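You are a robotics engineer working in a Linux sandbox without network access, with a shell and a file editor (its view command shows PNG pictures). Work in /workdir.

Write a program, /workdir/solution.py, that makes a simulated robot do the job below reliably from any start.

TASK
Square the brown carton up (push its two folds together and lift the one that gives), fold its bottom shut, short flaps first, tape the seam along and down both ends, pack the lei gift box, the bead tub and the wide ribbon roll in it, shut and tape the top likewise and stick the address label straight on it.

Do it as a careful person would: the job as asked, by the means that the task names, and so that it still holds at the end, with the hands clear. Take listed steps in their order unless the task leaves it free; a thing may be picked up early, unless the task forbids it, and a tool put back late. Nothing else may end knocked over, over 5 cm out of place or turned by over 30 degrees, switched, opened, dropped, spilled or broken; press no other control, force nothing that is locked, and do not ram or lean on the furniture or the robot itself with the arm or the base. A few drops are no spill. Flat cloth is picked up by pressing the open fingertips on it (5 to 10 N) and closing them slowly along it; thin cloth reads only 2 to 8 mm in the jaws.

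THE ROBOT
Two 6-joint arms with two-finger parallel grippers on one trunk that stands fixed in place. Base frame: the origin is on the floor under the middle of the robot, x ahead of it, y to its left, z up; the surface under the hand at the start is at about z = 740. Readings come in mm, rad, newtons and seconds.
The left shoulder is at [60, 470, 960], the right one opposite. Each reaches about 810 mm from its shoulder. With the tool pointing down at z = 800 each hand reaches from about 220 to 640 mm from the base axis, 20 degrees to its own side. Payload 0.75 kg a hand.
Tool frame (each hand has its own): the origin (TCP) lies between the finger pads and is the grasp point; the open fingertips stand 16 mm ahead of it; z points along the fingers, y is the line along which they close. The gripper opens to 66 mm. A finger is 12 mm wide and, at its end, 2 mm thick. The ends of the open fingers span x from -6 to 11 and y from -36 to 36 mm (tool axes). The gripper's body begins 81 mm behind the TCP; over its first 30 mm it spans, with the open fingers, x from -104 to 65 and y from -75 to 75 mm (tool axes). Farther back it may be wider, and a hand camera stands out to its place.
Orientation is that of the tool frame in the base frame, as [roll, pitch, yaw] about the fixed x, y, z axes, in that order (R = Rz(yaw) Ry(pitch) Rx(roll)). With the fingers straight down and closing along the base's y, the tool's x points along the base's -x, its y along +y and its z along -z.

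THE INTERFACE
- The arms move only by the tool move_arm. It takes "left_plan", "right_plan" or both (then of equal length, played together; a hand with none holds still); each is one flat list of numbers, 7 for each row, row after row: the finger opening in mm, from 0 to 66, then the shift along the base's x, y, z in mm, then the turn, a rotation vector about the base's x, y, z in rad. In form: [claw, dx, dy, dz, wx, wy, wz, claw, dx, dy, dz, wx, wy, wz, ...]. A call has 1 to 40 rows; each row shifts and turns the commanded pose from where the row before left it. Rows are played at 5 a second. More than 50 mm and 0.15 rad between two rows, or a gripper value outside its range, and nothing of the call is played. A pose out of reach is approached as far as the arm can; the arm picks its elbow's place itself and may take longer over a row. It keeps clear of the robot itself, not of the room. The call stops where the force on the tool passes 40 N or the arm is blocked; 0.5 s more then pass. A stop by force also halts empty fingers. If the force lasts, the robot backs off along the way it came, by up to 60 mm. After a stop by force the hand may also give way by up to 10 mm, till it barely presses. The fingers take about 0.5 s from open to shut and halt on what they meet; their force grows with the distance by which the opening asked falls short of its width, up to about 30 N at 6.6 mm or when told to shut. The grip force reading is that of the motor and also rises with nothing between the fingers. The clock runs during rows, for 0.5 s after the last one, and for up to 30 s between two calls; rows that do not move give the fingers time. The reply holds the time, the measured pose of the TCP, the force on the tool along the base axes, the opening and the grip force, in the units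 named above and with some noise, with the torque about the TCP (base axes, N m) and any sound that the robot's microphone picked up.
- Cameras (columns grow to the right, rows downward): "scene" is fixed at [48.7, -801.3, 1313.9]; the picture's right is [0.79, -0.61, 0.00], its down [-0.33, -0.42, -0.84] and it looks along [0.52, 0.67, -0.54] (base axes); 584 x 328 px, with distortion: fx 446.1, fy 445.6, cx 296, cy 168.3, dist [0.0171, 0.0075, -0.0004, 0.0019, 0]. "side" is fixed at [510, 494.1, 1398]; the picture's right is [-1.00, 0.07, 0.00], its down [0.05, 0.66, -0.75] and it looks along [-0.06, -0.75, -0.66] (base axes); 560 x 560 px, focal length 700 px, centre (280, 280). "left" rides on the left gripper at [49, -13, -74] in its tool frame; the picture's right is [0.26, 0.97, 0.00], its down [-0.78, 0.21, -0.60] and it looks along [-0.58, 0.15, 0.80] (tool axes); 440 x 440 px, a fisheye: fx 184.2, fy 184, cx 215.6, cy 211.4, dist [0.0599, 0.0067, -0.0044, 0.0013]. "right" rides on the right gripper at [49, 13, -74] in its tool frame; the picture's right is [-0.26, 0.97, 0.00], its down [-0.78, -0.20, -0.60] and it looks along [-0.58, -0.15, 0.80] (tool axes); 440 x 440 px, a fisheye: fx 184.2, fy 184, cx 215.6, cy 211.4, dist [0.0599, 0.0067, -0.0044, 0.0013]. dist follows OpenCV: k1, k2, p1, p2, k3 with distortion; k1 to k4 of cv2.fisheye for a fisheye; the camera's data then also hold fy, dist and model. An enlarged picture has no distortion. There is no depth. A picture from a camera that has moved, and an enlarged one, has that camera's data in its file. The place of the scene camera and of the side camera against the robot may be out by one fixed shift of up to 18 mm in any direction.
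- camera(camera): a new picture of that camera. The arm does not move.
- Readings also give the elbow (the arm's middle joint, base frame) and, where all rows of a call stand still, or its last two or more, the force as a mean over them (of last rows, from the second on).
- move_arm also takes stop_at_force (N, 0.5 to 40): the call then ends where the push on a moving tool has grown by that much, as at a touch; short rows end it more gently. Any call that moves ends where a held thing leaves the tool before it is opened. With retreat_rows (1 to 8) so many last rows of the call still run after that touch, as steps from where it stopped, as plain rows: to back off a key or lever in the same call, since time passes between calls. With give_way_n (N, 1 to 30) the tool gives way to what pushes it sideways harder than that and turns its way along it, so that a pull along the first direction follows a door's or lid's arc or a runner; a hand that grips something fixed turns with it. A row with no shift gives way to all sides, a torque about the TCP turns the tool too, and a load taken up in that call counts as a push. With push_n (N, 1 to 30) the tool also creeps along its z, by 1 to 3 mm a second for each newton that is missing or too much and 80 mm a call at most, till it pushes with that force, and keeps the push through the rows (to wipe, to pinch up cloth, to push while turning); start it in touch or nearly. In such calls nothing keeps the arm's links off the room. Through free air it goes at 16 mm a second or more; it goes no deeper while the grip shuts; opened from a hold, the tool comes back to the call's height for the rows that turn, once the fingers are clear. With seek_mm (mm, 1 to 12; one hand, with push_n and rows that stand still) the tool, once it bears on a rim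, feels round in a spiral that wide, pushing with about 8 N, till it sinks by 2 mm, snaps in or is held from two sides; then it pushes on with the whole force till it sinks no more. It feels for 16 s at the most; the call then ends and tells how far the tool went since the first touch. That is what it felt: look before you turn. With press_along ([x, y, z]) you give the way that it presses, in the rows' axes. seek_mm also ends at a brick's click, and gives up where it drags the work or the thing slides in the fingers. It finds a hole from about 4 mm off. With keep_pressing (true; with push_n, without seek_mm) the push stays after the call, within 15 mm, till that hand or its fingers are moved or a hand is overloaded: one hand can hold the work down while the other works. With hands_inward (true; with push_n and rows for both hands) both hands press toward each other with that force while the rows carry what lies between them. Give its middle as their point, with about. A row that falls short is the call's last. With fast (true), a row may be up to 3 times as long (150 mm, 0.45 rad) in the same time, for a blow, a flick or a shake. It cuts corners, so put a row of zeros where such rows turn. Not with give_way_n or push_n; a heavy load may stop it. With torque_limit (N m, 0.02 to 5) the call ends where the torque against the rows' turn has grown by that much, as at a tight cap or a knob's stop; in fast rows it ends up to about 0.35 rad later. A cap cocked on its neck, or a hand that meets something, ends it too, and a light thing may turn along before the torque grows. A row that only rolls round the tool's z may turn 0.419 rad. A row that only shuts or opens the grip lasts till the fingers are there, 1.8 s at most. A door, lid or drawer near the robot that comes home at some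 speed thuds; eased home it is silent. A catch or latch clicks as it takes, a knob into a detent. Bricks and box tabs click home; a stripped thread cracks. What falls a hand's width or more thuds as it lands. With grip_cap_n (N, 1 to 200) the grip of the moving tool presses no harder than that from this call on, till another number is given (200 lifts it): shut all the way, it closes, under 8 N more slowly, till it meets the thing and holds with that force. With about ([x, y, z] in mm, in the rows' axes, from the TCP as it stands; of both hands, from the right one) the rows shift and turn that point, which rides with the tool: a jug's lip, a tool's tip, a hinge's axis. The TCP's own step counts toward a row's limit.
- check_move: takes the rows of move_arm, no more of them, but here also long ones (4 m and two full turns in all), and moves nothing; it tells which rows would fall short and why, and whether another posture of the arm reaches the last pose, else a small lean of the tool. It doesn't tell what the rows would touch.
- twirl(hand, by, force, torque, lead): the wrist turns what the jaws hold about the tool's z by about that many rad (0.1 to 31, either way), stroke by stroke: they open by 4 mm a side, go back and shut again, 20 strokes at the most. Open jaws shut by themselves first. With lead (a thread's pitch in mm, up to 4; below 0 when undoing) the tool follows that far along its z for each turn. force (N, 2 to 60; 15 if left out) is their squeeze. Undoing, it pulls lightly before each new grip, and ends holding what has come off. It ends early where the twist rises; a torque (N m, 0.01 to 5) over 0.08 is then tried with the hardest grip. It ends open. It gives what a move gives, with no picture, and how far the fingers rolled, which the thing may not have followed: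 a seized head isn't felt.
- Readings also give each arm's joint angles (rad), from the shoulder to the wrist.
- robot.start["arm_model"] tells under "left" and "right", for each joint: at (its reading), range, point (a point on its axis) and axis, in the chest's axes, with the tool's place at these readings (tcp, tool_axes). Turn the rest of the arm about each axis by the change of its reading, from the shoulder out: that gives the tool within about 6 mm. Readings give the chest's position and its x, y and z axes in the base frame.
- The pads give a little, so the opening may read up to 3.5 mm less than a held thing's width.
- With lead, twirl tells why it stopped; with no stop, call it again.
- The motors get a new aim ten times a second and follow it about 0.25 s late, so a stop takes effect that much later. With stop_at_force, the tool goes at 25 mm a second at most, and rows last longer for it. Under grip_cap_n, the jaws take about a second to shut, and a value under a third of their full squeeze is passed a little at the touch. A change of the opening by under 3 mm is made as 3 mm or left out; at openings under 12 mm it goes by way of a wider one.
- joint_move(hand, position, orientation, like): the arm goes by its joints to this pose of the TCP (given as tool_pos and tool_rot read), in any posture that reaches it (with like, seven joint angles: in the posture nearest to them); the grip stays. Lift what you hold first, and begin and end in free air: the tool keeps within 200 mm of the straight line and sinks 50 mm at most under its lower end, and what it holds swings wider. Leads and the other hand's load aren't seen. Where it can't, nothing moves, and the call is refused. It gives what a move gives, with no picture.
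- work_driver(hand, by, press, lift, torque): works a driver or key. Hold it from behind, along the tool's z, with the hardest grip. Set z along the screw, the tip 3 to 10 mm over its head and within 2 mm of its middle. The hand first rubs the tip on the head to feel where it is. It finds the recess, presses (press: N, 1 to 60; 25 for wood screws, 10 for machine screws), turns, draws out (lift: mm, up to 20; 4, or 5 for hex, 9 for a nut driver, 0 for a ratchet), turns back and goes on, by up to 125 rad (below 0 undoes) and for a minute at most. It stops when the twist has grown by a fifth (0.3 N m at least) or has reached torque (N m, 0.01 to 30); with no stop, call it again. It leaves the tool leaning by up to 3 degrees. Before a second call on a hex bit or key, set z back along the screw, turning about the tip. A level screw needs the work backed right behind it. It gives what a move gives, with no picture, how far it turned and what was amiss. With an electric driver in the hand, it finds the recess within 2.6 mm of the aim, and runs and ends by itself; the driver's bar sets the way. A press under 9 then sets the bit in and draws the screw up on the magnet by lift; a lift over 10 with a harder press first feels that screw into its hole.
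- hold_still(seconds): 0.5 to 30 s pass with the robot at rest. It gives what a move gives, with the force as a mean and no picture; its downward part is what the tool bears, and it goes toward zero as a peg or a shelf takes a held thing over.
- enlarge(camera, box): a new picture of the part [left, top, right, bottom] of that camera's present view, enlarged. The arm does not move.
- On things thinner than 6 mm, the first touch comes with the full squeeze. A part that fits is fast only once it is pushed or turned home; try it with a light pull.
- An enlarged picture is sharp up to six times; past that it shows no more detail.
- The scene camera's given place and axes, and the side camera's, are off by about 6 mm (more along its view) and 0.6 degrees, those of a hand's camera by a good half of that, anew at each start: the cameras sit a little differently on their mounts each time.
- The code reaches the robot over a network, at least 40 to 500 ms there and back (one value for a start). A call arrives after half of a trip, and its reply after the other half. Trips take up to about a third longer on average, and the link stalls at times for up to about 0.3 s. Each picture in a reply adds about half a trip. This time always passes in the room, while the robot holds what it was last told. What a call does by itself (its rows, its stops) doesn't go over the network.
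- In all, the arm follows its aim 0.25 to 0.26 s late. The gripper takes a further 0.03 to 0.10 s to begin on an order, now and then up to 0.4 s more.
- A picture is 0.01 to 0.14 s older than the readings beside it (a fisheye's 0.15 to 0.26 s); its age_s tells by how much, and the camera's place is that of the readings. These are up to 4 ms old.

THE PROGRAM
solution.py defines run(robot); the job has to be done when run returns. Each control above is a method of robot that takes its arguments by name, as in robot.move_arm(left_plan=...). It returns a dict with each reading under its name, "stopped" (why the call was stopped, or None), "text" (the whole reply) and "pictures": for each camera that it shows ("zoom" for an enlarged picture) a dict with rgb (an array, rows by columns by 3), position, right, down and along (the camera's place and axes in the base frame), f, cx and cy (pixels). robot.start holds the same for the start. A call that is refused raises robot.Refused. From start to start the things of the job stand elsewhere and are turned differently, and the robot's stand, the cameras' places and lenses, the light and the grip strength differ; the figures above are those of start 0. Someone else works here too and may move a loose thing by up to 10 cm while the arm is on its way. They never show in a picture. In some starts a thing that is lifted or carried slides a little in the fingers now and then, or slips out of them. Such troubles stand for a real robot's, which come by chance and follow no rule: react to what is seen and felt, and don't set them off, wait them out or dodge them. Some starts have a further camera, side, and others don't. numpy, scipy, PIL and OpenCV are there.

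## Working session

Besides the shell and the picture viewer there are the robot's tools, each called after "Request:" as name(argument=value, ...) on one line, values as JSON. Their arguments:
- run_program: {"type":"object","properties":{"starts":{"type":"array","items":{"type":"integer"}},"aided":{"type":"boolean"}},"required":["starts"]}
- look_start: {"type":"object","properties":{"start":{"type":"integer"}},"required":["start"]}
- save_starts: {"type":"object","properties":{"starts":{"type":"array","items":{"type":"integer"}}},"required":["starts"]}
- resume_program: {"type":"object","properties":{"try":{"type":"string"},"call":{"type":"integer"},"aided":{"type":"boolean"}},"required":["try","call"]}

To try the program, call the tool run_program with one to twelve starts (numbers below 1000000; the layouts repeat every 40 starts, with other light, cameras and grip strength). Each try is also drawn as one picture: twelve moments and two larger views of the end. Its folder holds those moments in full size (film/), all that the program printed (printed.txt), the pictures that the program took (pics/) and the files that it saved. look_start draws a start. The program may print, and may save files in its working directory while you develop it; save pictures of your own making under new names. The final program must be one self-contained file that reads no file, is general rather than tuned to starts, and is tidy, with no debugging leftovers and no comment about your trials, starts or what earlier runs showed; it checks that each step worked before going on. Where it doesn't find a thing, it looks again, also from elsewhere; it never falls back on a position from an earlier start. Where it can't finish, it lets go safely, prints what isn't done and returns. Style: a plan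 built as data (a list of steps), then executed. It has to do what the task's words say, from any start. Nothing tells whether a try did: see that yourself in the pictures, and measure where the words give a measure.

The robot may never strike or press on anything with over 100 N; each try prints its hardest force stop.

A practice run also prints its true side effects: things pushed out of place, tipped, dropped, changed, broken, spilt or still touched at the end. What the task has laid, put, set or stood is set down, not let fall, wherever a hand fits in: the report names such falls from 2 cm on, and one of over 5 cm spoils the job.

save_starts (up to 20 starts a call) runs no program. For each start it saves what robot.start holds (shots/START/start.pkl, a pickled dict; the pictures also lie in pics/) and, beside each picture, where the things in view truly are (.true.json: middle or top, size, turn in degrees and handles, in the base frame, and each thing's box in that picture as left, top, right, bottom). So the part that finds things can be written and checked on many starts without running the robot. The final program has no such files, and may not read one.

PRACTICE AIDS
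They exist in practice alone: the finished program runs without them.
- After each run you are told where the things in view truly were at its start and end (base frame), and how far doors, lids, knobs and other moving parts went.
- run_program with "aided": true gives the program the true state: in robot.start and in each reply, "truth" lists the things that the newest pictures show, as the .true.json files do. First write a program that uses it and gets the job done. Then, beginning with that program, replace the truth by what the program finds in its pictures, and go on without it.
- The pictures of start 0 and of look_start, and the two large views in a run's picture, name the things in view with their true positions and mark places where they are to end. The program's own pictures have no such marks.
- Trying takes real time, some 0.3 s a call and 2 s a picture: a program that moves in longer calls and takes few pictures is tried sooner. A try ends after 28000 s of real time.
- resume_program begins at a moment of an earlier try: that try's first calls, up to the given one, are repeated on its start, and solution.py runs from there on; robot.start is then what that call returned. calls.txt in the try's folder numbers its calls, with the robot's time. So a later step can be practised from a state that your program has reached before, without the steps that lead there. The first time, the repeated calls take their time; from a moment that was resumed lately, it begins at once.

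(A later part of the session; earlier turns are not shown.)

```bash
cd /workdir && cat src/e_eyes.py
```

```text
from d_sight import *

# ---------------------------------------------------------------- finding things

LABEL = (114, 76)
# Hue (degrees) and depth of the colours, against the table's.
TINTS = {"brown": (-45, 0.12), "red": (-3, 0.24), "pink": (29, 0.12), "purple": (65, 0.16), "blue": (120, 0.08)}
FACES = np.array([[0, 1, 3, 2], [4, 5, 7, 6], [0, 1, 5, 4], [2, 3, 7, 6], [0, 2, 6, 4], [1, 3, 7, 5]])
CELL = 4
TABLE_MAP = points(np.arange(140, 820, CELL)[:, None], np.arange(-900, 500, CELL), TABLE_Z)


def solid(size, middle=(0, 0, 0), round=False):
    return Block(Frame(middle), size, round)


def posed(pose, blocks):
    return [replace(block, pose=pose @ block.pose) for block in blocks]


@dataclass
class Shape:
    """A thing's colour, its middle's height over the table, the turns to try, and how well it has to fit."""
    colour: str
    height: float
    yaws: tuple
    good: float
    parts: list          # what has the colour
    blanks: list = ()    # what lies on or beside that without it
    bulk: list = ()      # what else the arms have to keep clear of

    def at(self, pose):
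        return posed(pose, self.parts), posed(pose, self.blanks)


SHAPES = {
    "carton": Shape("brown", 6, range(-180, 0, 10), 0.86, [solid((372, 251, 8))]),
    "gift box": Shape("purple", 23, range(-180, 0, 10), 0.55, [solid((125, 52, 38))]),
    "bead tub": Shape("blue", 27, [0], 0.45, [solid((48, 48, 46), round=True)], [solid((39, 39, 1), 23 * UP, True)]),
    "ribbon roll": Shape("pink", 24, [0], 0.4, [solid((52, 52, 40), round=True)], [solid((52, 52, 1), 20 * UP, True)]),
    "label": Shape("dark", 75, range(0, 360, 10), 0.55, [solid((118, 120, 75), (26, 0, -37))], [solid((*LABEL, 1))],
                   [solid((*LABEL, 1))]),
    "gun": Shape("red", 29, range(0, 360, 10), 0.7,
                 [solid((128, 19, 30), (-88.5, -17, 0)), solid((73, 73, 1), (35.5, 8.5, 26), True)], [],
                 [solid((108, 108, 56), GUN_ROLL, True), solid((64, 44, 56), ROLLER - (20, -10, 0))]),
    "table": Shape("table", 0, np.arange(-8, 8.5, 0.5), 0, [solid((16, 900, 0), (8, 0, 0))],
                   [solid((16, 900, 0), (-8, 0, 0))], [solid((800, 2000, 40), (400, 0, -20))]),
    "leaflet": Shape("paper", 0, range(-24, 25, 2), 0, [solid((24, 420, 0), (12, 0, 0))],
                     [solid((24, 420, 0), (-12, 0, 0))], [Block(Frame((111, 0, 109), rot_y(27)), (100, 440, 300))])}


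def outlines(block):
    """A block's faces as rows of points, close enough together to follow the lens."""
    if block.round:
        rims = [block.pose((rot_z(np.arange(0, 360, 18))[..., 0] + z * UP) * block.size / 2) for z in (-1, 1)]
        return rims + list(np.stack(rims + [np.roll(rim, 1, 0) for rim in rims[::-1]], 1))
    corners = block.corners()[FACES]
    return np.linspace(corners, np.roll(corners, -1, 1), 6, endpoint=False, axis=2).reshape(6, -1, 3)


def silhouettes(views, parts, blanks=()):
    faces = [(face, paint) for paint, blocks in ((1, parts), (0, blanks)) for b in blocks for face in outlines(b)]
    corners, ends = np.concatenate([face for face, _ in faces]), np.cumsum([len(face) for face, _ in faces])
    for view in views:
        mask, pixels = np.zeros(view.rgb.shape[:2], np.uint8), np.int32(view.pixels(corners) * 16)
        for (face, paint), end in zip(faces, ends):
            cv2.fillPoly(mask, [pixels[end - len(face):end]], paint, shift=4)
        yield mask


def climb(score, steps):
    """The values near zero with the best score, found by ever shorter steps."""
    best = np.zeros(len(steps))
    top, random = score(best), np.random.default_rng(0)
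    for scale in (8, 4, 4, 2, 2, 1, 1, 0.5):
        ways = np.vstack([np.eye(len(steps)), unit(random.normal(size=(5, len(steps))))]) * steps * scale
        for step in np.stack([ways, -ways], 1).reshape(-1, len(steps)):
            while step.any() and (tried := score(best + step)) > top:
                best, top = best + step, tried
    return best


class Eyes:
    """Finds the things by laying their shapes over the hand cameras' pictures, and enters them in the room."""

    seen_from = None, None   # where the hands were when the carton was last seen
    seen_flaps = Carton.upper

    def __init__(self, arms, room):
        self.arms, self.room = arms, room
        self.white, self.clear, self.poses = {}, {}, {}

    # ------------------------------------------------------------ pictures

    def snap(self, *hands):
        self.arms.rest(0.5)
        return [View(self.arms.robot.camera(camera=hand)["pictures"][hand], self.arms[hand]) for hand in hands]

    def look_at(self, at, distance, hands=HANDS, attempt=0, facing=None):
        """Pictures of a place from above, facing away from the shoulder if not told how; each attempt tries another side."""
        def path(heading, tilt, roll, far):
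            return [Aim(placed(points(49 - 0.2 * far, 0, far - 74), at, lean(heading, tilt, roll)), 66)]

        aims, sides = {}, range(-45, 46, 15) if facing is None else (-30, 0, 30)
        swing, tilt, roll, far = grid(sides, range(0 if facing is None else 20, 51, 10), range(-150, 181, 30), (0.9, 1, 1.15))
        cost = abs(swing - (0, 30, -30)[attempt % 3]) / 100 + abs(tilt - 30) / 60 + abs(roll) / 150 + abs(far - 1)
        for hand in hands:
            heading = bearing(at - SHOULDER[hand]) if facing is None else facing
            aims[hand] = self.room.choose(hand, path, np.array([heading + swing, tilt, roll, far * distance]), cost,
                                          list(aims.values()), tips=20)[0]
        self.room.travel(**aims)
        return self.snap(*hands)

    def look_round(self, seed):
        """Pictures from many postures, all high above the table's near half."""
        room, views, random = self.room, [], np.random.default_rng(seed)
        room.things["unseen"] = [solid((820, 2000, 80), (600, 0, 780)), solid((400, 2000, 280), (790, 0, 870))]
        for flip in [1] * 7 + [-1] * 6 + [1] * 7:
            aims = {}
            with suppress(Trouble):
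                for hand, side in zip(HANDS, (1, -1)):
                    options = random.uniform((280, 30, 870, -180, 0, -180), (520, 420, 1060, 180, 70, 180), (200, 6)).T
                    aims[hand] = room.choose(
                        hand, lambda x, y, z, *way: [Aim(Frame(points(x, side * y - 110, z), lean(*way)), 66)],
                        options, np.arange(200) / 1e4, list(aims.values()) or None, flips=[flip])[0]
                room.travel(**aims)
                views += self.snap(*HANDS)
        del room.things["unseen"]
        return views

    # ------------------------------------------------------------ colours and shapes

    def balance(self, views):
        """Learn how each camera shows the table, and what its hand hides."""
        table = points(*grid(range(320, 600, 15), range(-600, 300, 15)), TABLE_Z)[None]
        for hand in HANDS:
            seen = np.concatenate([view.sample(view.rgb, table)[0] for view in views if view.hand == hand])
            low, high = seen.min(1), seen.max(1)
            self.white[hand] = np.median(seen[(low > 100) & (high < 250) & (low > 0.75 * high)], 0)
            self.clear[hand] = past_the_hand(views, hand)

    def tint(self, view):
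        """Each pixel's colour as a complex number, which is zero for the table's, and its brightness."""
        red, green, blue = rgb = np.moveaxis(np.float32(view.rgb / self.white[view.hand]), -1, 0)
        return ((red - green) + 1j * (blue - green)) / (rgb.sum(0) + 0.05), rgb.max(0)

    def likeness(self, view, colour):
        """For each pixel: up to 1 where it shows a colour, down to -1 where not, 0 where that is unknown."""
        tint, light = self.tint(view)
        rosy, pale = np.clip(20 * (tint.real + tint.imag), -1, 1), (abs(tint) < 0.08) & (light > 0.5)
        if colour == "dark":
            like = ((0.72 - light) * 4 - 15 * np.maximum(abs(tint) - 0.06, 0)) * self.clear[view.hand]
        elif colour == "table":
            like = (light - 1 - 0.75 * rosy) * pale
        elif colour == "paper":
            like = np.where(view.rgb.min(-1) > 245, 0.4, rosy * pale)
        elif colour == "white":
            like = -self.likeness(view, "brown") * self.clear[view.hand]
        elif colour == "any":
            like = (abs(tint) / 0.05 - 1) * (light > 0.5)
        else:
            hue, depth = TINTS[colour]
            tint = tint * np.exp(-1j * np.radians(hue)) / depth
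            like = 2 * (tint.real - 2.5 * np.maximum(abs(tint.imag) - 0.12 * abs(tint), 0)) - 1
            like *= (light > 0.15) & ((light > 0.5) | (like > 0))
        return np.float32(np.clip(like, -1, 1))

    def mapped(self, views, colour, height):
        """How much each place on the table shows a colour."""
        seen = np.array([view.sample(self.likeness(view, colour), TABLE_MAP + height * UP) for view in views])
        return seen.clip(-(colour not in TINTS)).sum(0) / ((seen != 0).sum(0) + len(views) / 10)

    def search(self, views, name, near=0, within=np.inf):
        """The pose in which a shape best covers its colour on a map of the table."""
        shape, found = SHAPES[name], []
        seen = self.mapped(views, shape.colour, shape.height)
        reach = max(length(block.corners()).max() for block in shape.parts) // CELL * CELL
        cells = points(*np.meshgrid(*[np.arange(-reach, reach + 1, CELL)] * 2, indexing="ij"), 0)
        for yaw in shape.yaws:
            stencil = np.zeros(cells.shape[:2])
            for weight, blocks in zip((1, -1), shape.at(Frame(R=rot_z(yaw)))):
                for block in blocks:
                    outside = block.distance(cells + (weight > 0) * block.pose.p * UP)
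                    stencil += (weight - stencil) * np.clip(1 - outside / CELL, 0, 1)
            match = cv2.filter2D(seen, -1, stencil / abs(stencil).sum(), borderType=cv2.BORDER_CONSTANT)
            match -= length(TABLE_MAP - near) > within
            found.append((match.max(), TABLE_MAP.reshape(-1, 3)[match.argmax()], yaw))
        _, at, yaw = max(found, key=lambda entry: entry[0])
        return Frame(at + shape.height * UP, rot_z(yaw))

    def fit(self, views, colour, model, steps, doubt=np.inf):
        """The values with which model(*values) best covers a colour, and how well it does so (0 to 1)."""
        likes = [self.likeness(view, colour) for view in views]

        def score(values):
            masks = silhouettes(views, *model(*values))
            cover = sum(cv2.mean(like, mask)[0] * cv2.countNonZero(mask) for like, mask in zip(likes, masks))
            return cover - 20 * np.sum((values / doubt) ** 2)

        values, right, wrong = climb(score, steps), 0, 30
        for like, mask in zip(likes, silhouettes(views, *model(*values))):
            beside = cv2.dilate(mask, np.ones((15, 15))) > mask
            right += np.sum(like[mask > 0] > 0)
            wrong += np.sum(like[mask > 0] < 0) + np.sum(like[beside] > 0)
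        note("fit", views, model(*values), right / (right + wrong))
        return values, right / (right + wrong)

    # ------------------------------------------------------------ the things

    def put(self, name, pose):
        self.poses[name] = pose
        self.room.things[name] = posed(pose, [*SHAPES[name].parts, *SHAPES[name].bulk])

    def locate(self, views, name, guess):
        """Enter a thing where it is seen near a guess; tells whether it is."""
        shape = SHAPES[name]
        pose = lambda x, y, yaw: guess @ Frame((x, y, 0), rot_z(yaw))
        values, quality = self.fit(views, shape.colour, lambda *v: shape.at(pose(*v)), (1, 1, (len(shape.yaws) > 1) / 2))
        note("locate", name, pose(*values), quality)
        if quality > shape.good:
            self.put(name, pose(*values))
        return quality > shape.good

    def survey(self):
        views = []
        for attempt in range(3):
            views += self.look_round(attempt)
            calibrate(self.arms, views)
            for arm in self.arms.arm.values():
                arm.rebase()
            if self.find_all(views):
                return
        raise Trouble("not all the things are to be seen")

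    def find_all(self, views):
        for view in views:
            view.place(self.arms[view.hand])
        self.balance(views)
        for name in ("carton", "gun", "label", "gift box", "bead tub", "ribbon roll"):
            guess = self.search(views, name)
            apart = lambda view: length(view.pose.p - guess.p) + 2 * length(view.pixels(guess.p) - view.centre * (1, 0.6))
            if not self.locate(sorted(views, key=apart)[:6], name, guess):
                return False
        flat, gift, things = self.poses["carton"], self.poses["gift box"], self.room.things
        self.room.carton = Carton(flat, 2).set_down(flat @ Frame(R=rot_x(90)))
        self.put("table", self.search(views, "table", flat.p - (180, 0, 0), 130))
        self.put("leaflet", self.search(views, "leaflet", flat.p + (250, 0, 0), 170))
        toward_tub = np.sign(gift.inverse()(self.poses["bead tub"].p)[1])
        things["tray"] = posed(gift, [solid((196, 166, 12), (0, 40 * toward_tub, -17))])
        known = np.min([block.distance(TABLE_MAP) for block in self.room.blocks(without=("table",))], 0) < 70
        others = (self.mapped(views, "any", 10) > 0.5) & ~known & (self.poses["table"].inverse()(TABLE_MAP)[..., 0] > 20)
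        things["others"] = [solid((rows * CELL, columns * CELL, 100), TABLE_MAP[top + rows // 2, left + columns // 2])
                            for left, top, columns, rows, area in cv2.connectedComponentsWithStats(np.uint8(others))[2][1:]
                            if area > 60]
        return True

    def confirm(self, name, hand):
        """A thing's pose, seen from close by. If it is not about where it was, it is sought and the step begun anew."""
        old, aim = self.poses[name], self.arms[hand].aim
        if not self.locate(self.snap(hand), name, old) or length(self.poses[name].p - old.p) > 30:
            self.seek(name, hand)
            if length(self.poses[name].p - old.p) > 30 or abs(wrap(self.poses[name].yaw - old.yaw, 180)) > 20:
                raise Trouble(f"the {name} was not where it had been")
            self.room.travel(**{hand: aim})
        return self.poses[name]

    def seek(self, name, hand):
        old, views, turns = self.poses[name], [], len(SHAPES[name].yaws) > 1
        for attempt in range(4):
            views += self.look_at(old.p, 260 + 30 * attempt, [hand], attempt)
            guess = self.search(views, name, old.p, 150 + 80 * attempt)
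            if attempt and self.locate(views, name, Frame(guess.p + (old.p - guess.p) * UP, guess.R if turns else old.R)):
                return
        raise Trouble(f"the {name} is not to be seen")

    def see_carton(self, views, old, rigid=False, hidden_by=()):
        """The carton as some pictures show it, and how well it fits them."""
        lying = abs(old.pose.R[2, 2]) < 0.5

        def carton(x, y, yaw, angle, *flaps):
            new = replace(old, pose=Frame(old.pose.p + (x, y, 0), rot_z(yaw) @ old.pose.R),
                          upper=tuple(np.add(old.upper, flaps)))
            return new.opened(max(old.angle + angle, 2)) if lying else replace(new, angle=old.angle + angle)

        limp, loose = SHUT not in (old.upper, old.lower), old.upper != SHUT and not lying
        values, quality = self.fit(views, "brown", lambda *v: [carton(*v).blocks() + list(hidden_by)],
                                   [2, 2, 1, limp and not rigid] + [2 * (loose and not rigid)] * 4, [60] * 4 + [20] * 4)
        note("carton", carton(*values), quality)
        return carton(*values), quality

    def place_carton(self, views):
        """Enter the carton as it is seen. It is also tried with its flaps as they were at the last look,
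        and, where it is not as it was left, turned on the brownest place."""
        old = self.room.carton
        fits = [self.see_carton(views, old)]
        if SHUT not in (old.upper, self.seen_flaps) and np.abs(np.subtract(old.upper, self.seen_flaps)).max() > 20:
            carton, quality = self.see_carton(views, replace(fits[0][0], upper=self.seen_flaps))
            fits.append((carton, quality - 0.01))
        if max(quality for _, quality in fits) < 0.93:
            brown = cv2.blur(self.mapped(views, "brown", old.pose.p[2] - TABLE_Z), (50, 50))
            at = (*TABLE_MAP.reshape(-1, 3)[brown.argmax(), :2], old.pose.p[2])
            fits += [self.see_carton(views, replace(old, pose=Frame(at, rot_z(turn) @ old.pose.R))) for turn in (-55, 0, 55)]
        carton, quality = max(fits, key=lambda fit: fit[1])
        if quality > SHAPES["carton"].good:
            self.room.carton, self.seen_flaps = carton, carton.upper
            self.seen_from = [self.arms[hand].aim for hand in HANDS]
        return quality > SHAPES["carton"].good

    def find_carton(self):
        """Look at the carton, unless the hands have not moved since the last look."""
        views = []
        for attempt in range(3):
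            if all(aim is self.arms[hand].aim for aim, hand in zip(self.seen_from, HANDS)):
                return
            views += self.look_at(self.room.carton.pose.p, 340, attempt=attempt)
            if self.place_carton(views[-4:]):
                return
        raise Trouble("the carton does not look as it should")

    def sees_tape(self):
        """Whether the seam, and both ends below it, are everywhere redder than the card on either side."""
        box = self.room.carton.pose
        views = self.look_at(box(-50, 0, 0), 320, ["left"]) + self.look_at(box(200, 0, 0), 220, ["right"], 0, box.yaw + 150)
        self.place_carton(views)
        box, down, across = self.room.carton.pose, vec(12, 26, 40)[:, None], vec(-15, -9, 9, 15, -46, -38, 38, 46)
        faces = [(box(0, across, TOP)[None] + box.way(np.linspace(-102, 102, 14), 0, 0)[:, None], views),
                 (box(-END, across, TOP - down), views[:1]), (box(END, across, TOP - down), views[1:])]
        redder = []
        for places, some in faces:
            red = np.array([view.sample(cv2.blur(self.tint(view)[0].real, (3, 3)), places) for view in some])
            redder += list(np.max(red[..., :4].mean(-1) - np.median(red[..., 4:], -1), 0))
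        note("tape", 1000 * np.array(redder))
        return min(redder) > 0.015

    def sees_label(self, goal):
        """Whether the label lies about straight at a place."""
        label = lambda x, y, yaw: [posed(goal @ Frame((x, y, 0), rot_z(yaw)), [solid((*LABEL, 1))])]
        values, quality = self.fit(self.look_at(goal.p, 240, ["right"]), "white", label, (1, 1, 0.5))
        note("label", values, quality)
        return quality > 0.5 and abs(values[2]) < 10

    def feeder_light(self):
        """How bright the place is where the label lies on its feeder."""
        view, = self.snap("left")
        places = self.poses["label"](*grid(range(0, 50, 8), range(-24, 25, 8)), 0)
        return np.median(view.sample(self.tint(view)[1], places[None]))

    def gun_in_hand(self, old):
        """How the gun sits in the fingers now."""
        view, = self.snap("right")
        tool = view.pose @ (view.mount @ self.arms["right"].camera_error).inverse()
        pose = lambda *v: old @ placed(GUN_GRIP, GUN_GRIP + v[:3], rot(np.radians(v[3:])))
        values, quality = self.fit([view], "red", lambda *v: SHAPES["gun"].at(tool @ pose(*v)), np.full(6, 0.4), 3)
        note("gun", pose(*values), quality)
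        if quality < SHAPES["gun"].good:
            raise Trouble("the gun is not in the hand")
        return pose(*values)
```

```bash
cd /workdir && sed -n 1,480p src/f_job.py
```

```text
from e_eyes import *
from functools import partial

# ---------------------------------------------------------------- the job

TIP = vec(2, 0, 16)                       # the middle of the fingers' ends, in the tool frame
NAIL = vec(7, 0, 16)                      # their corner on the camera's side
GRIPPING = 40                             # fingertips that lean farther than this slide on card
GAPING, PIN_MOMENT = 20, 1150             # how far it stays open once prised; what holds it down then (N mm)
KEPT, OVERBENT = 0.6, 154                 # a flap keeps this part of the angle that it was bent to
WORK_SPOTS = grid(range(340, 441, 10), range(-320, -139, 10), range(-74, -40, 3))   # x, y, yaw for taping
WORK_SPOT, WORK_LEEWAY = (390, -190, -53), (80, 80, 16)
TURNING_SPOTS = grid(range(340, 501, 20), range(-350, -99, 25), range(-110, -49, 10))
SHORT_FLAP, LONG_FLAP = {"left": 3, "right": 1}, {"left": 2, "right": 0}
# Where the goods go in the carton: all in its middle, where the short flaps pass them when they are creased.
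PACKED = {"gift box": Frame((0, 0, -29.5), rot_z(90)), "ribbon roll": Frame((0, 31, 9.5), rot_z(90)),
          "bead tub": Frame((0, -29, 12.5), rot_z(90))}


# The roller's strokes: along the carton, up it, the handle's slant, and the push in these two directions.
# It goes round the corners unpressed, since the soft arm would slip off them.
WALL_RUN, TOP_RUN, FREE = END + ROLLER_RADIUS, TOP + ROLLER_RADIUS, (0, 0)
TAPE_START = [
    [(WALL_RUN + 14, TOP - 40, -58, FREE)],
    [(WALL_RUN, TOP - 40, -58, FREE), (WALL_RUN, TOP - 40, -58, (-6, 0))],
    [(WALL_RUN, TOP - 23, -58, (-6, 1))],
    [(WALL_RUN, TOP - 8, -58, (-6, 0))],
    [(WALL_RUN + 2, TOP - 4, -58, FREE), (WALL_RUN + 1, TOP_RUN + 8, -50, (0, 1))],
    [(END - 20, TOP_RUN + 8, -30, (-1, 0))],
    [(END - 20, TOP_RUN, -20, (-1, -8))],
    [(60, TOP_RUN, -5, (-1, -8))],
    [(30, TOP_RUN, 0, (-1, -8))]]
TAPE_TOP = [
    [(-20, TOP_RUN, 5, (-1.5, -8))],
    [(-65, TOP_RUN, 10, (-1.5, -8))],
    [(-END + 10, TOP_RUN, 12, (-1.5, -8))],
    [(-END + 6, TOP_RUN + 6, 20, (-1, 1)), (-WALL_RUN - 8, TOP_RUN + 3, 64, (-2, 1))],
    [(-WALL_RUN - 8, TOP - 12, 70, (-1, 0))]]
TAPE_END = [
    [(-WALL_RUN, TOP - 12, 70, (6, 0))],
    [(-WALL_RUN, TOP - 48, 66, (6, -3))],
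    [(-WALL_RUN - 6, TOP - 48, 65, FREE)]]
TAPE_OFF = [(-WALL_RUN - 75, TOP - 20, 32, FREE)]
# Where the left hand may hold meanwhile: its opening, and its places across the carton.
TAPE_RUN = [(66, 0, TAPE_START), (0, (52, 58), TAPE_TOP), (0, (0, 15, 30), TAPE_END)]

LABELLED = Frame((0, 33, TOP))   # where the label goes: lengthwise on the far half of the top
LABEL_FREE = 100                 # how much of it stands out of the fingers


def touching(at, R, way, grip=0):
    """The tool pose whose foremost fingertip edge along a way lies on the surface through a point."""
    reach = np.abs(way @ R) @ vec(5, 2 + grip / 2, 0)
    return placed(TIP, at - np.multiply.outer(reach, way), R)


def moved(aim, shift, grip=None):
    """The same aim at another place, with no push."""
    return Aim(aim.pose.shifted(shift), aim.grip if grip is None else grip, carton=aim.carton, flip=aim.flip)


def backed(aim, distance):
    return moved(aim, aim.pose.way(0, 0, -distance))


def countering(hold, aim):
    """A hold that takes up its share of the other hand's push."""
    return replace(hold, push=hold.push - aim.push * (0.6, 0.6, 0))


def each(paths, pick):
    return {hand: pick(path) for hand, path in paths.items()}


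def corner(carton):
    """A lying carton's near left corner on the table, with x along its near edge and z up."""
    return carton.wall(0) @ Frame((-WALLS[0][0] / 2, -CARD / 2, WALLS[0][1] / 2 + FLAP), rot_x(-90))


def standing(carton, x, y, yaw, turn=0):
    """A carton set down elsewhere, turned about its length."""
    return carton.set_down(Frame((x, y, 0), rot_z(yaw - carton.pose.yaw) @ carton.pose.R @ rot_x(turn)))


def quarter(carton):
    """The carton's next turn: first its near end, the bottom, goes up; once that is shut, it goes back and on down."""
    return 90 if carton.upper == SHUT else -90


def folded(carton, flaps, angle):
    return replace(carton, upper=tuple(angle if i in flaps else old for i, old in enumerate(carton.upper)))


def pinching(carton, i, x, tilt, roll, reach=32):
    """The aim that has the open fingers round a flap."""
    return Aim(carton.flap(i) @ placed(TIP, points(x, 0, reach), lean(180, tilt, roll)), 40, carton=carton)


def on_flap(carton, i, stages, grip, place, heading, last_heading, tilt, last_tilt, roll):
    """Aims on a flap's outer face, or with forces below zero on its inner one.

    Each stage gives the flap's angle, the distance from its crease, the force and the gap.
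    """
    aims, side = [], np.sign(sum(stage[2] for stage in stages))
    for angle, reach, force, gap in stages:
        flap, part = carton.flap(i, angle), np.clip(abs(angle) / 60 - 0.5, 0, 1)
        R = lean(bearing(side * carton.wall(i).R[:, 1]) + heading + part * (last_heading - heading),
                 tilt + part * (last_tilt - tilt), roll)
        at = flap(0, -side * (CARD / 2 + gap), reach) + carton.pose.way(place, 0, 0)
        aims.append(Aim(touching(at, R, side * flap.R[:, 1], grip), grip, force * flap.R[:, 1], folded(carton, [i], angle)))
    return aims


class Job:
    def __init__(self, robot):
        self.arms = Arms(robot)
        self.room = Room(self.arms)
        self.eyes = Eyes(self.arms, self.room)
        self.put_back = None   # sets down again what a hand has picked up

    @property
    def carton(self):
        return self.room.carton

    def on_table(self, at):
        """How far places lie inside the table's edge."""
        return self.eyes.poses["table"].inverse()(at)[..., 0]

    def clearances(self, carton):
        """How far a carton is from the other things, and how far inside the table's edge."""
        edges = np.concatenate([outlines(block)[2] for block in carton.blocks()])
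        others = self.room.blocks(without=("table", "carton"))
        return vec(min(block.distance(edges).min() for block in others), self.on_table(edges).min())

    def keep_free(self, carton, gap=12, overhang=35):
        self.room.allow(min(self.clearances(carton) + (-gap, overhang)), "carton")

    def approach(self, **aims):
        """Bring the hands up to the carton, and make sure that it is still there."""
        self.room.travel(**aims)
        self.arms.settle(*aims)
        right = self.arms["right"]
        tape = posed(right.pose @ self.gun_in_hand, SHAPES["gun"].bulk[:1]) if right.load else ()
        seen, quality = self.eyes.see_carton(self.eyes.snap(*aims), self.carton, True, tape)
        ends = [carton.wall(0)((-110, 110), 0, 0) for carton in (seen, self.carton)]
        if quality < 0.6 or length(ends[0] - ends[1]).max() > 22:
            raise Trouble("the carton is not where it was")

    def check_flaps(self, flaps, low, high=120):
        self.eyes.find_carton()
        if not all(low < self.carton.upper[i] < high for i in flaps):
            raise Trouble("a flap has not stayed folded")

    def pinch(self, hand, force=200):
        if not 1.2 < self.arms.squeeze(hand, force) < 9:
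            raise Trouble("the flap is not in the fingers")

    def let_go(self, **aims):
        """Ease the hands' pushes and part the fingers, so that they drag nothing along, and draw them back."""
        paths = {}
        for hand, aim in aims.items():
            arm = self.arms[hand]
            eased = Aim(arm.pose.shifted(-5 * unit(arm.aim.push - 0.1 * UP)), arm.aim.grip)
            paths[hand] = [eased] + [moved(each, 0, max(each.grip, 12)) for each in [eased] * 3 + [aim]]
        self.arms.move(**paths, speed=80)

    def park(self, *hands):
        self.room.travel(**{hand: PARKED[hand] for hand in hands})

    def recover(self):
        """Take the hands off whatever they touch, and set down what they still hold."""
        self.arms.rest(0.5)
        for hand, arm in reversed(self.arms.arm.items()):
            if arm.width < arm.holds - 8:
                arm.empty()
                self.put_back = None
            here = Aim(arm.pose, max(arm.aim.grip, 30 * (arm.width > 1.2 and not arm.holds)))
            with suppress(Trouble):
                self.arms.move(**{hand: [here, here, moved(here, 30 * UP - here.pose.way(0, 0, 55))]}, speed=60)
        if self.put_back:
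            self.park(*(hand for hand in HANDS if not self.arms[hand].holds))
            self.put_back()

    def survey(self):
        self.eyes.survey()
        self.gun_home = self.eyes.poses["gun"]

    # ------------------------------------------------------------ moving the carton over the table

    def stages_to(self, goal):
        """The carton on its way to a goal; it first draws aside where it would brush something."""
        needed = min(self.clearances(self.carton)[0], 5)
        for aside in ((0, 0, 0), (0, -15, 0), (0, -30, 0), (-30, 0, 0)):
            first = self.carton.pose.shifted(aside)
            stages = [replace(self.carton, pose=first.toward(goal.pose, part)) for part in np.linspace(0, 1, 7)]
            if all(self.clearances(stage)[0] >= needed for stage in stages[1:-1]):
                return [self.carton] * any(aside) + stages[::3]
        raise Trouble("the carton has no room")

    def drag_plan(self, goal):
        def path(along, across, heading, tilt):
            pose = touching(points(along, across, height), lean(heading, tilt), -UP)
            aims = [Aim(corner(carton) @ pose, 50, -9 * UP, carton) if flat
                    else Aim(Frame(carton.pose.p, rot_z(carton.pose.yaw)) @ pose, 30, -7 * UP, carton) for carton in stages]
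            return [moved(aims[0], 50 * UP)] + aims + [moved(aims[-1], 50 * UP)]

        stages, flat, both = self.stages_to(goal), goal.angle < 9, abs(goal.pose.yaw - self.carton.pose.yaw) > 0.01
        if flat:
            height, left, right = 8, ((28, 60), (35, 80, 130)), (205 if both else 180, 126)
        else:
            behind = 30 * unit(self.carton.pose.p - goal.pose.p + 1e-6) @ rot_z(goal.pose.yaw)[:, 1]
            height, left, right = TOP if goal.pose.R[2, 2] > 0.5 else SIDE, ((-85, -65), behind), (80 * both, behind)
        paths, options = {}, grid(*left, range(-15, 76, 15), (0, 12, 24, 36))
        if both:
            paths["left"] = self.room.choose("left", path, options, options.T @ (1, -1, 0, 3) / 300, [], flips=[1])
        options = grid(*right, range(90, 181, 15), (0, 10, 20))
        paths["right"] = self.room.choose("right", path, options, options.T @ (0, 0, -1, 3) / 300,
                                          paths.get("left", []), flips=[1])
        return paths

    def drag(self, goal):
        """Press the flat or shut carton and draw it over the table; it takes both hands to turn it."""
        def drawing(path):
            pull = 0.39 * length(path[1].push) * unit(path[-2].pose.p - path[1].pose.p + 1e-6)
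            return [replace(aim, push=aim.push + pull) for aim in path[1:-1]]

        paths = self.drag_plan(goal)
        self.approach(**each(paths, lambda path: path[0]))
        self.arms.move(**each(paths, lambda path: [moved(path[1], 4 * UP), path[1]]), speed=40)
        self.arms.move(**each(paths, drawing), speed=50, turn=15, wait=2)
        self.let_go(**each(paths, lambda path: path[-1]))
        self.room.carton = goal

    def slide_plan(self, goal):
        def path(reach, *hold):
            first, *_, last = aims = [pinching(carton, i, *hold, reach) for carton in stages]
            return [backed(first, 65)] + aims + [backed(last, 65)]

        stages = self.stages_to(goal)
        if goal.pose.R[2, 2] < 0.5:
            i, options = 1, grid((44, 50, 56), (-40, -20, 0), range(40, 61, 5), (0, 180))
        elif goal.upper[0] > 25:
            i, options = 2, grid((48, 56), (-85, -92), range(-75, -44, 10), (0, 180))
        else:
            i, options = 0, grid(32, 0, range(0, 26, 5), (0, 180))
        return self.room.choose("right", path, options, options[0] / 20, [])

    def slide(self, goal):
        """Pinch a flap of the squared carton and draw it over the table."""
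        over, *way, away = self.slide_plan(goal)
        self.park("left")
        self.approach(right=over)
        self.arms.move(right=way[0], speed=70)
        self.pinch("right", 15)
        self.arms.move(right=[moved(aim, 3 * UP, 0) for aim in way], speed=60, turn=25)
        self.arms.settle("right", within=3)
        self.arms.move(right=[moved(way[-1], 0, 0)] + way[-1:] * 3 + [away])
        self.room.carton = goal

    def bring(self, spots, then, best=None, leeway=(300, 300, 80)):
        """Draw the carton to a spot where then(carton) finds room: near the best one, or else near where it is."""
        def plan(x, y, yaw, moving):
            carton = standing(self.carton, x, y, yaw)
            if moving:
                self.keep_free(carton, *(0, 90) if flat else (12, 35))
            self.room.least = Room.SAFE if moving else Room.BARE
            then(carton)
            self.room.least = Room.BARE
            if moving:
                (self.drag_plan if pressing else self.slide_plan)(carton)

        flat = self.carton.angle < 9
        pressing = flat or self.carton.upper == SHUT
        for attempt in range(5):
            here = vec(*self.carton.pose.p[:2], self.carton.pose.yaw)
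            choices = np.c_[[*here, 0], np.r_[spots, np.ones_like(spots[:1])]]
            cost = choices[3] * (length((choices[:3].T - (best or here)) / leeway) + (0.6 if flat else 2) + attempt)
            *spot, moving = self.room.best_spot(plan, choices, cost, 150 if flat else 45)
            if not moving:
                return
            (self.drag if pressing else self.slide)(standing(self.carton, *spot))
            self.eyes.find_carton()
        raise Trouble("the carton does not slide")

    def ready(self, *plans):
        """Look at the standing carton, see to it that it is where some plans work, and give the first of them."""
        self.eyes.find_carton()
        self.bring(WORK_SPOTS, lambda carton: [plan(carton) for plan in plans[::-1]], WORK_SPOT, WORK_LEEWAY)
        return plans[0](self.carton)

    # ------------------------------------------------------------ squaring the carton

    def pin_plan(self, carton):
        """How the left hand pins the lowest flap, which stands out a little from the one on it,
        and how the right holds the flat carton till then."""
        def pin(along, slant, across, up, forward=0, down=0):
            pose = placed(NAIL, points(along, across, up), aimed(points(slant, 0.48, -1), (0, 1, 0)))
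            return Aim(frame @ pose, 0, frame.way(0, forward, -down), carton)

        def on_top(heading, tilt):
            return [Aim(frame @ touching(vec(200, 160, 11), lean(heading, tilt), -UP), 60, -10 * UP, carton)]

        room, frame, options = self.room, corner(carton), grid((95, 80, 65), (0.25, 0.4, 0.55, 0.68))
        room.allow(self.on_table(frame(80, -13, 0)) - 14, "left hand")
        left = room.choose("left", lambda *o: [pin(*o, 5, 4), pin(*o, -13, 4)], options, options[1] - options[0] / 50,
                           [], flips=[1])
        along, slant = room.chosen
        hold, = room.choose("right", on_top, grid((150, 180), (0, 15)), 0, left, flips=[1])
        return partial(pin, along, slant), PIN_MOMENT / along, hold

    def inside_plan(self, carton):
        """How the left hand reaches into the carton, once it gapes, to hold its lower wall down."""
        def path(along, *way):
            aims = [Aim(corner(carton) @ touching(points(along, across, up), lean(*way), -UP), 0, carton=carton)
                    for across, up in ((-28, 200), (-26, 90), (-18, 10), (12, 7), (12, 3), (15, 3))]
            return aims + [replace(aims[4], carton=carton.opened(angle)) for angle in range(30, 131, 20)]

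        options = grid((110, 95, 80, 65), range(50, 91, 10), (44, 48, 52), range(-30, 51, 10))
        *way_in, on = self.room.choose("left", path, options, abs(options[3]) / 60 - options[0] / 30, [], flips=[1])[:5]
        return way_in + [replace(on, push=-PIN_MOMENT / self.room.chosen[0] * UP)]

    def lift_plan(self, carton):
        """How the right hand's lower finger gets under the wall that rises."""
        def lift(heading, tilt, roll, angle, reach, up=0, push=(-2, 0, 0)):
            at = vec(217, 22, 4 + up) + rot_y(-angle) @ (reach, 0, -3)
            return Aim(frame @ placed(points(0, -np.sign(roll) * 25, TIP[2]), at, lean(heading, tilt, roll)), 50, frame.way(push))

        frame, options = corner(carton), grid(range(160, 221, 10), (53, 56), (90, -90))
        self.room.choose("right", lambda *o: [lift(*o, *stage) for stage in ((0, 180), (45, 140), (90, 133), (130, 133))],
                         options, abs(options.T - (180, 56, 90)) @ (0.015, 0.1, 0.002), [], ("carton",), [1])
        return partial(lift, *self.room.chosen)

    def squaring_plan(self, carton):
        self.keep_free(carton.opened(130), 0, 99)
        inside = self.on_table(corner(carton)((356, 389), 22, 0))
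        self.room.allow(max(inside.min(), -inside.max()) - 12, "right hand")
        for plan in (self.pin_plan, self.lift_plan):
            plan(carton)
        self.inside_plan(carton.opened(GAPING))

    def prise(self):
        """Pin the carton's lower layer, and lift its right fold till the creases give."""
        arms, carton = self.arms, self.carton
        (pin, force, hold), lift = self.pin_plan(carton), self.lift_plan(carton)
        nail = lambda: corner(carton).inverse()(arms["left"].pose(NAIL))
        self.approach(left=pin(-13, 55), right=moved(hold, 55 * UP))
        arms.move(left=pin(-13, 12), right=moved(hold, 9 * UP), speed=80)
        arms.move(left=pin(-13, 0, down=3), right=hold, speed=20)
        table, rise = nail()[2], 5
        level = arms["right"].pose.p[2] - hold.pose.p[2] - 2
        for _ in range(5):
            arms.move(left=pin(-13, table + rise), speed=20)
            arms.settle("left", within=1)
            arms.move(left=pin(5, table + rise, 1.5), speed=15)
            arms.move(left=pin(nail()[1], table, 1.5, 4), speed=15)
            _, across, up = nail()
            note("pin", table, level, rise, across, up - table)
            if 1.2 < up - table < 5 and across < 9:
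                break
            rise += 2 if up - table <= 1.2 else -2
            arms.move(left=pin(across - 5, up + 4), speed=20)
        else:
            raise Trouble("the fingertips find no hold on the carton's lower layer")
        arms.move(left=Aim(push=corner(carton).way(0, 1, -force)), right=moved(hold, 60 * UP))
        level -= 4 * (self.on_table(corner(carton)(356, 22, 0)) < 0)
        self.room.travel(right=lift(0, 172, 50, 0 * UP))
        arms.move(right=lift(0, 172, level + 9, 0 * UP), speed=60)
        arms.move(right=[lift(0, 170, level, (-1.5, 0, -1.5)), lift(0, 142, level, (-1.5, 0, -0.5))], speed=15)
        arms.move(right=[lift(angle, 138, level) for angle in range(5, 66, 5)], speed=30, wait=30)
        note("see")
        arms.move(right=[lift(angle, 140, level, 0 * UP) for angle in range(60, 9, -10)], speed=60)
        self.let_go(left=pin(-30, 50), right=lift(10, 185, 25, 0 * UP))
        self.room.carton = carton.opened(GAPING)

    def overbend(self):
        """Hold the lower wall down from inside, and push the folds so far past square that they spring back to it."""
        arms, carton = self.arms, self.carton
        left, lift, first = self.inside_plan(carton), self.lift_plan(carton), max(carton.angle - 9, 2)
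        self.approach(left=left[1], right=lift(first, 185, 15, 0 * UP))
        arms.move(left=left[2:4], right=lift(first, 175, 0, 0 * UP), speed=50)
        arms.move(left=left[-1], speed=20)
        arms.move(right=[lift(angle, 133) for angle in np.linspace(first, 130, 16)], speed=55)
        note("see")
        arms.rest(12)
        arms.move(right=[lift(angle, 133, 0, 0 * UP) for angle in range(120, 49, -10)] + [lift(50, 185, 0, 0 * UP)],
                  speed=70)
        self.let_go(left=left[2])
        arms.move(left=[moved(aim, 0, 25) for aim in left[1::-1]], speed=100)
        note("see")
        self.room.carton = carton.opened(85)

    def square(self):
        self.eyes.find_carton()
        if self.carton.angle < 9:
            places = range(380, 521, 5), range(-360, -119, 10)
            self.bring(grid(*places, self.carton.pose.yaw), lambda carton: self.room.allow(
                710 - length(corner(carton)(28, 35, 0) - SHOULDER["left"]), "left arm"))
            self.bring(grid(*places, range(-118, -81, 4)), self.squaring_plan)
            self.prise()
            self.eyes.find_carton()
        if 9 <= self.carton.angle < 70:
            self.overbend()
            self.eyes.find_carton()
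        if self.carton.angle < 70:
            raise Trouble("the carton has not opened")

    # ------------------------------------------------------------ turning the carton

    def carry_plan(self, start, x, y, yaw, rough=False):
        grip, goal, stages = 56, vec(x, y, start.pose.yaw + wrap(yaw - start.pose.yaw), quarter(start)), [start]
        for stage in np.linspace((*start.pose.p[:2], start.pose.yaw, 0), goal, 3 if rough else 9):
            carton = standing(replace(start, angle=90), *stage)
            stages.append(replace(carton, pose=carton.pose.shifted(22 * UP)))
        stages.append(carton)
        for carton in stages[:1:-1]:
            self.keep_free(carton, *(12, 35) if carton is stages[-1] else (5, 99))

        def path(hand, across, along, roll, tip):
            def on(carton, off=0, force=0):
                inward = carton.pose.way(1 if hand == "left" else -1, 0, 0)
                at = carton.wall(SHORT_FLAP[hand])(0, -CARD / 2, 0) + carton.pose.way(0, across, along) - off * inward
                R = aimed(inward, carton.pose.R[:, 2]) @ rot_z(roll) @ rot_y(tip)
                return Aim(touching(at, R, inward), grip, force * inward, carton)
            return [on(start, 28)] + [on(carton, 0, 9) for carton in stages] + [on(stages[-1], 28)]

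        options = grid((-40, -20, 0, 20, 40), range(-20, 21, 10), range(0, 360, 30), (-9, 0, 9))
        across, along, roll, tip = options
        spread = np.abs([np.sin(np.radians(roll)), np.cos(np.radians(roll))]) * grip / 2
        fits = (abs(across) + spread[0] < 64) & (abs(along) + spread[1] <= 29)
        if abs(start.angle - 90) > 9:
            fits &= spread[0] < 1
        paths, cost = {}, abs(across) / 400 + abs(along) / 100 + abs(tip) / 120
        for hand in HANDS:
            paths[hand] = self.room.choose(hand, partial(path, hand), options[:, fits], cost[fits], [])
            fits &= (across == self.room.chosen[0]) & (along == self.room.chosen[1])
        return paths

    def carry(self, spots, cost, then):
        """Clamp the carton's ends, give it a quarter turn, and set it down where then(carton) finds room."""
        def plan(*spot):
            then(standing(replace(self.carton, angle=90), *spot, quarter(self.carton)))
            self.room.least = Room.BARE
            self.carry_plan(self.carton, *spot, rough=True)

        paths = self.carry_plan(self.carton, *self.room.best_spot(plan, spots, cost))
        self.approach(**each(paths, lambda path: path[0]))
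        self.arms.move(**each(paths, lambda path: [moved(path[1], 0), path[1]]), speed=30, wait=1)
        self.arms.move(**each(paths, lambda path: path[2:-2]), speed=80, turn=30)
        note("see")
        self.arms.move(**each(paths, lambda path: [path[-2], moved(path[-2], 0), path[-1]]), speed=35)
        carton = paths["left"][-1].carton
        self.room.carton = carton.renamed() if carton.pose.R[2, 2] < -0.5 else carton

    def turning_plan(self, carton):
        self.carry_plan(carton, *carton.pose.p[:2], carton.pose.yaw, rough=True)

    def stand_on_end(self):
        self.eyes.find_carton()
        if self.carton.pose.R[2, 2] < 0.5:
            self.bring(TURNING_SPOTS, self.turning_plan)
            self.carry(WORK_SPOTS, length((WORK_SPOTS.T - WORK_SPOT) / WORK_LEEWAY), self.short_flaps_plan)
            self.eyes.find_carton()

    def turn_over(self):
        for _ in range(2):
            self.eyes.find_carton()
            if self.carton.upper == SHUT:
                self.bring(TURNING_SPOTS, self.turning_plan)
                cost = length((TURNING_SPOTS.T - (*self.carton.pose.p[:2], self.carton.pose.yaw)) / (250, 250, 80))
                self.carry(TURNING_SPOTS, cost, lambda carton: carton.pose.R[2, 2] < -0.5 or self.turning_plan(carton))
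        self.eyes.find_carton()

    # ------------------------------------------------------------ folding the flaps

    def short_flaps_plan(self, carton):
        """How the hands push the short flaps in together, their level pads keeping the limp tube square,
        and how each then straddles an end wall and pinches its flap so far down that it springs back to level."""
        def straddling(i, tilt, roll):
            R, aims = lean(bearing(carton.wall(i).R[:, 1]), tilt, roll), []
            for angle, grip, force in ((23, 66, 0), (55, 66, 0), (80, 66, 3), (105, 66, 5), (128, 56, 5), (OVERBENT, 25, 3)):
```

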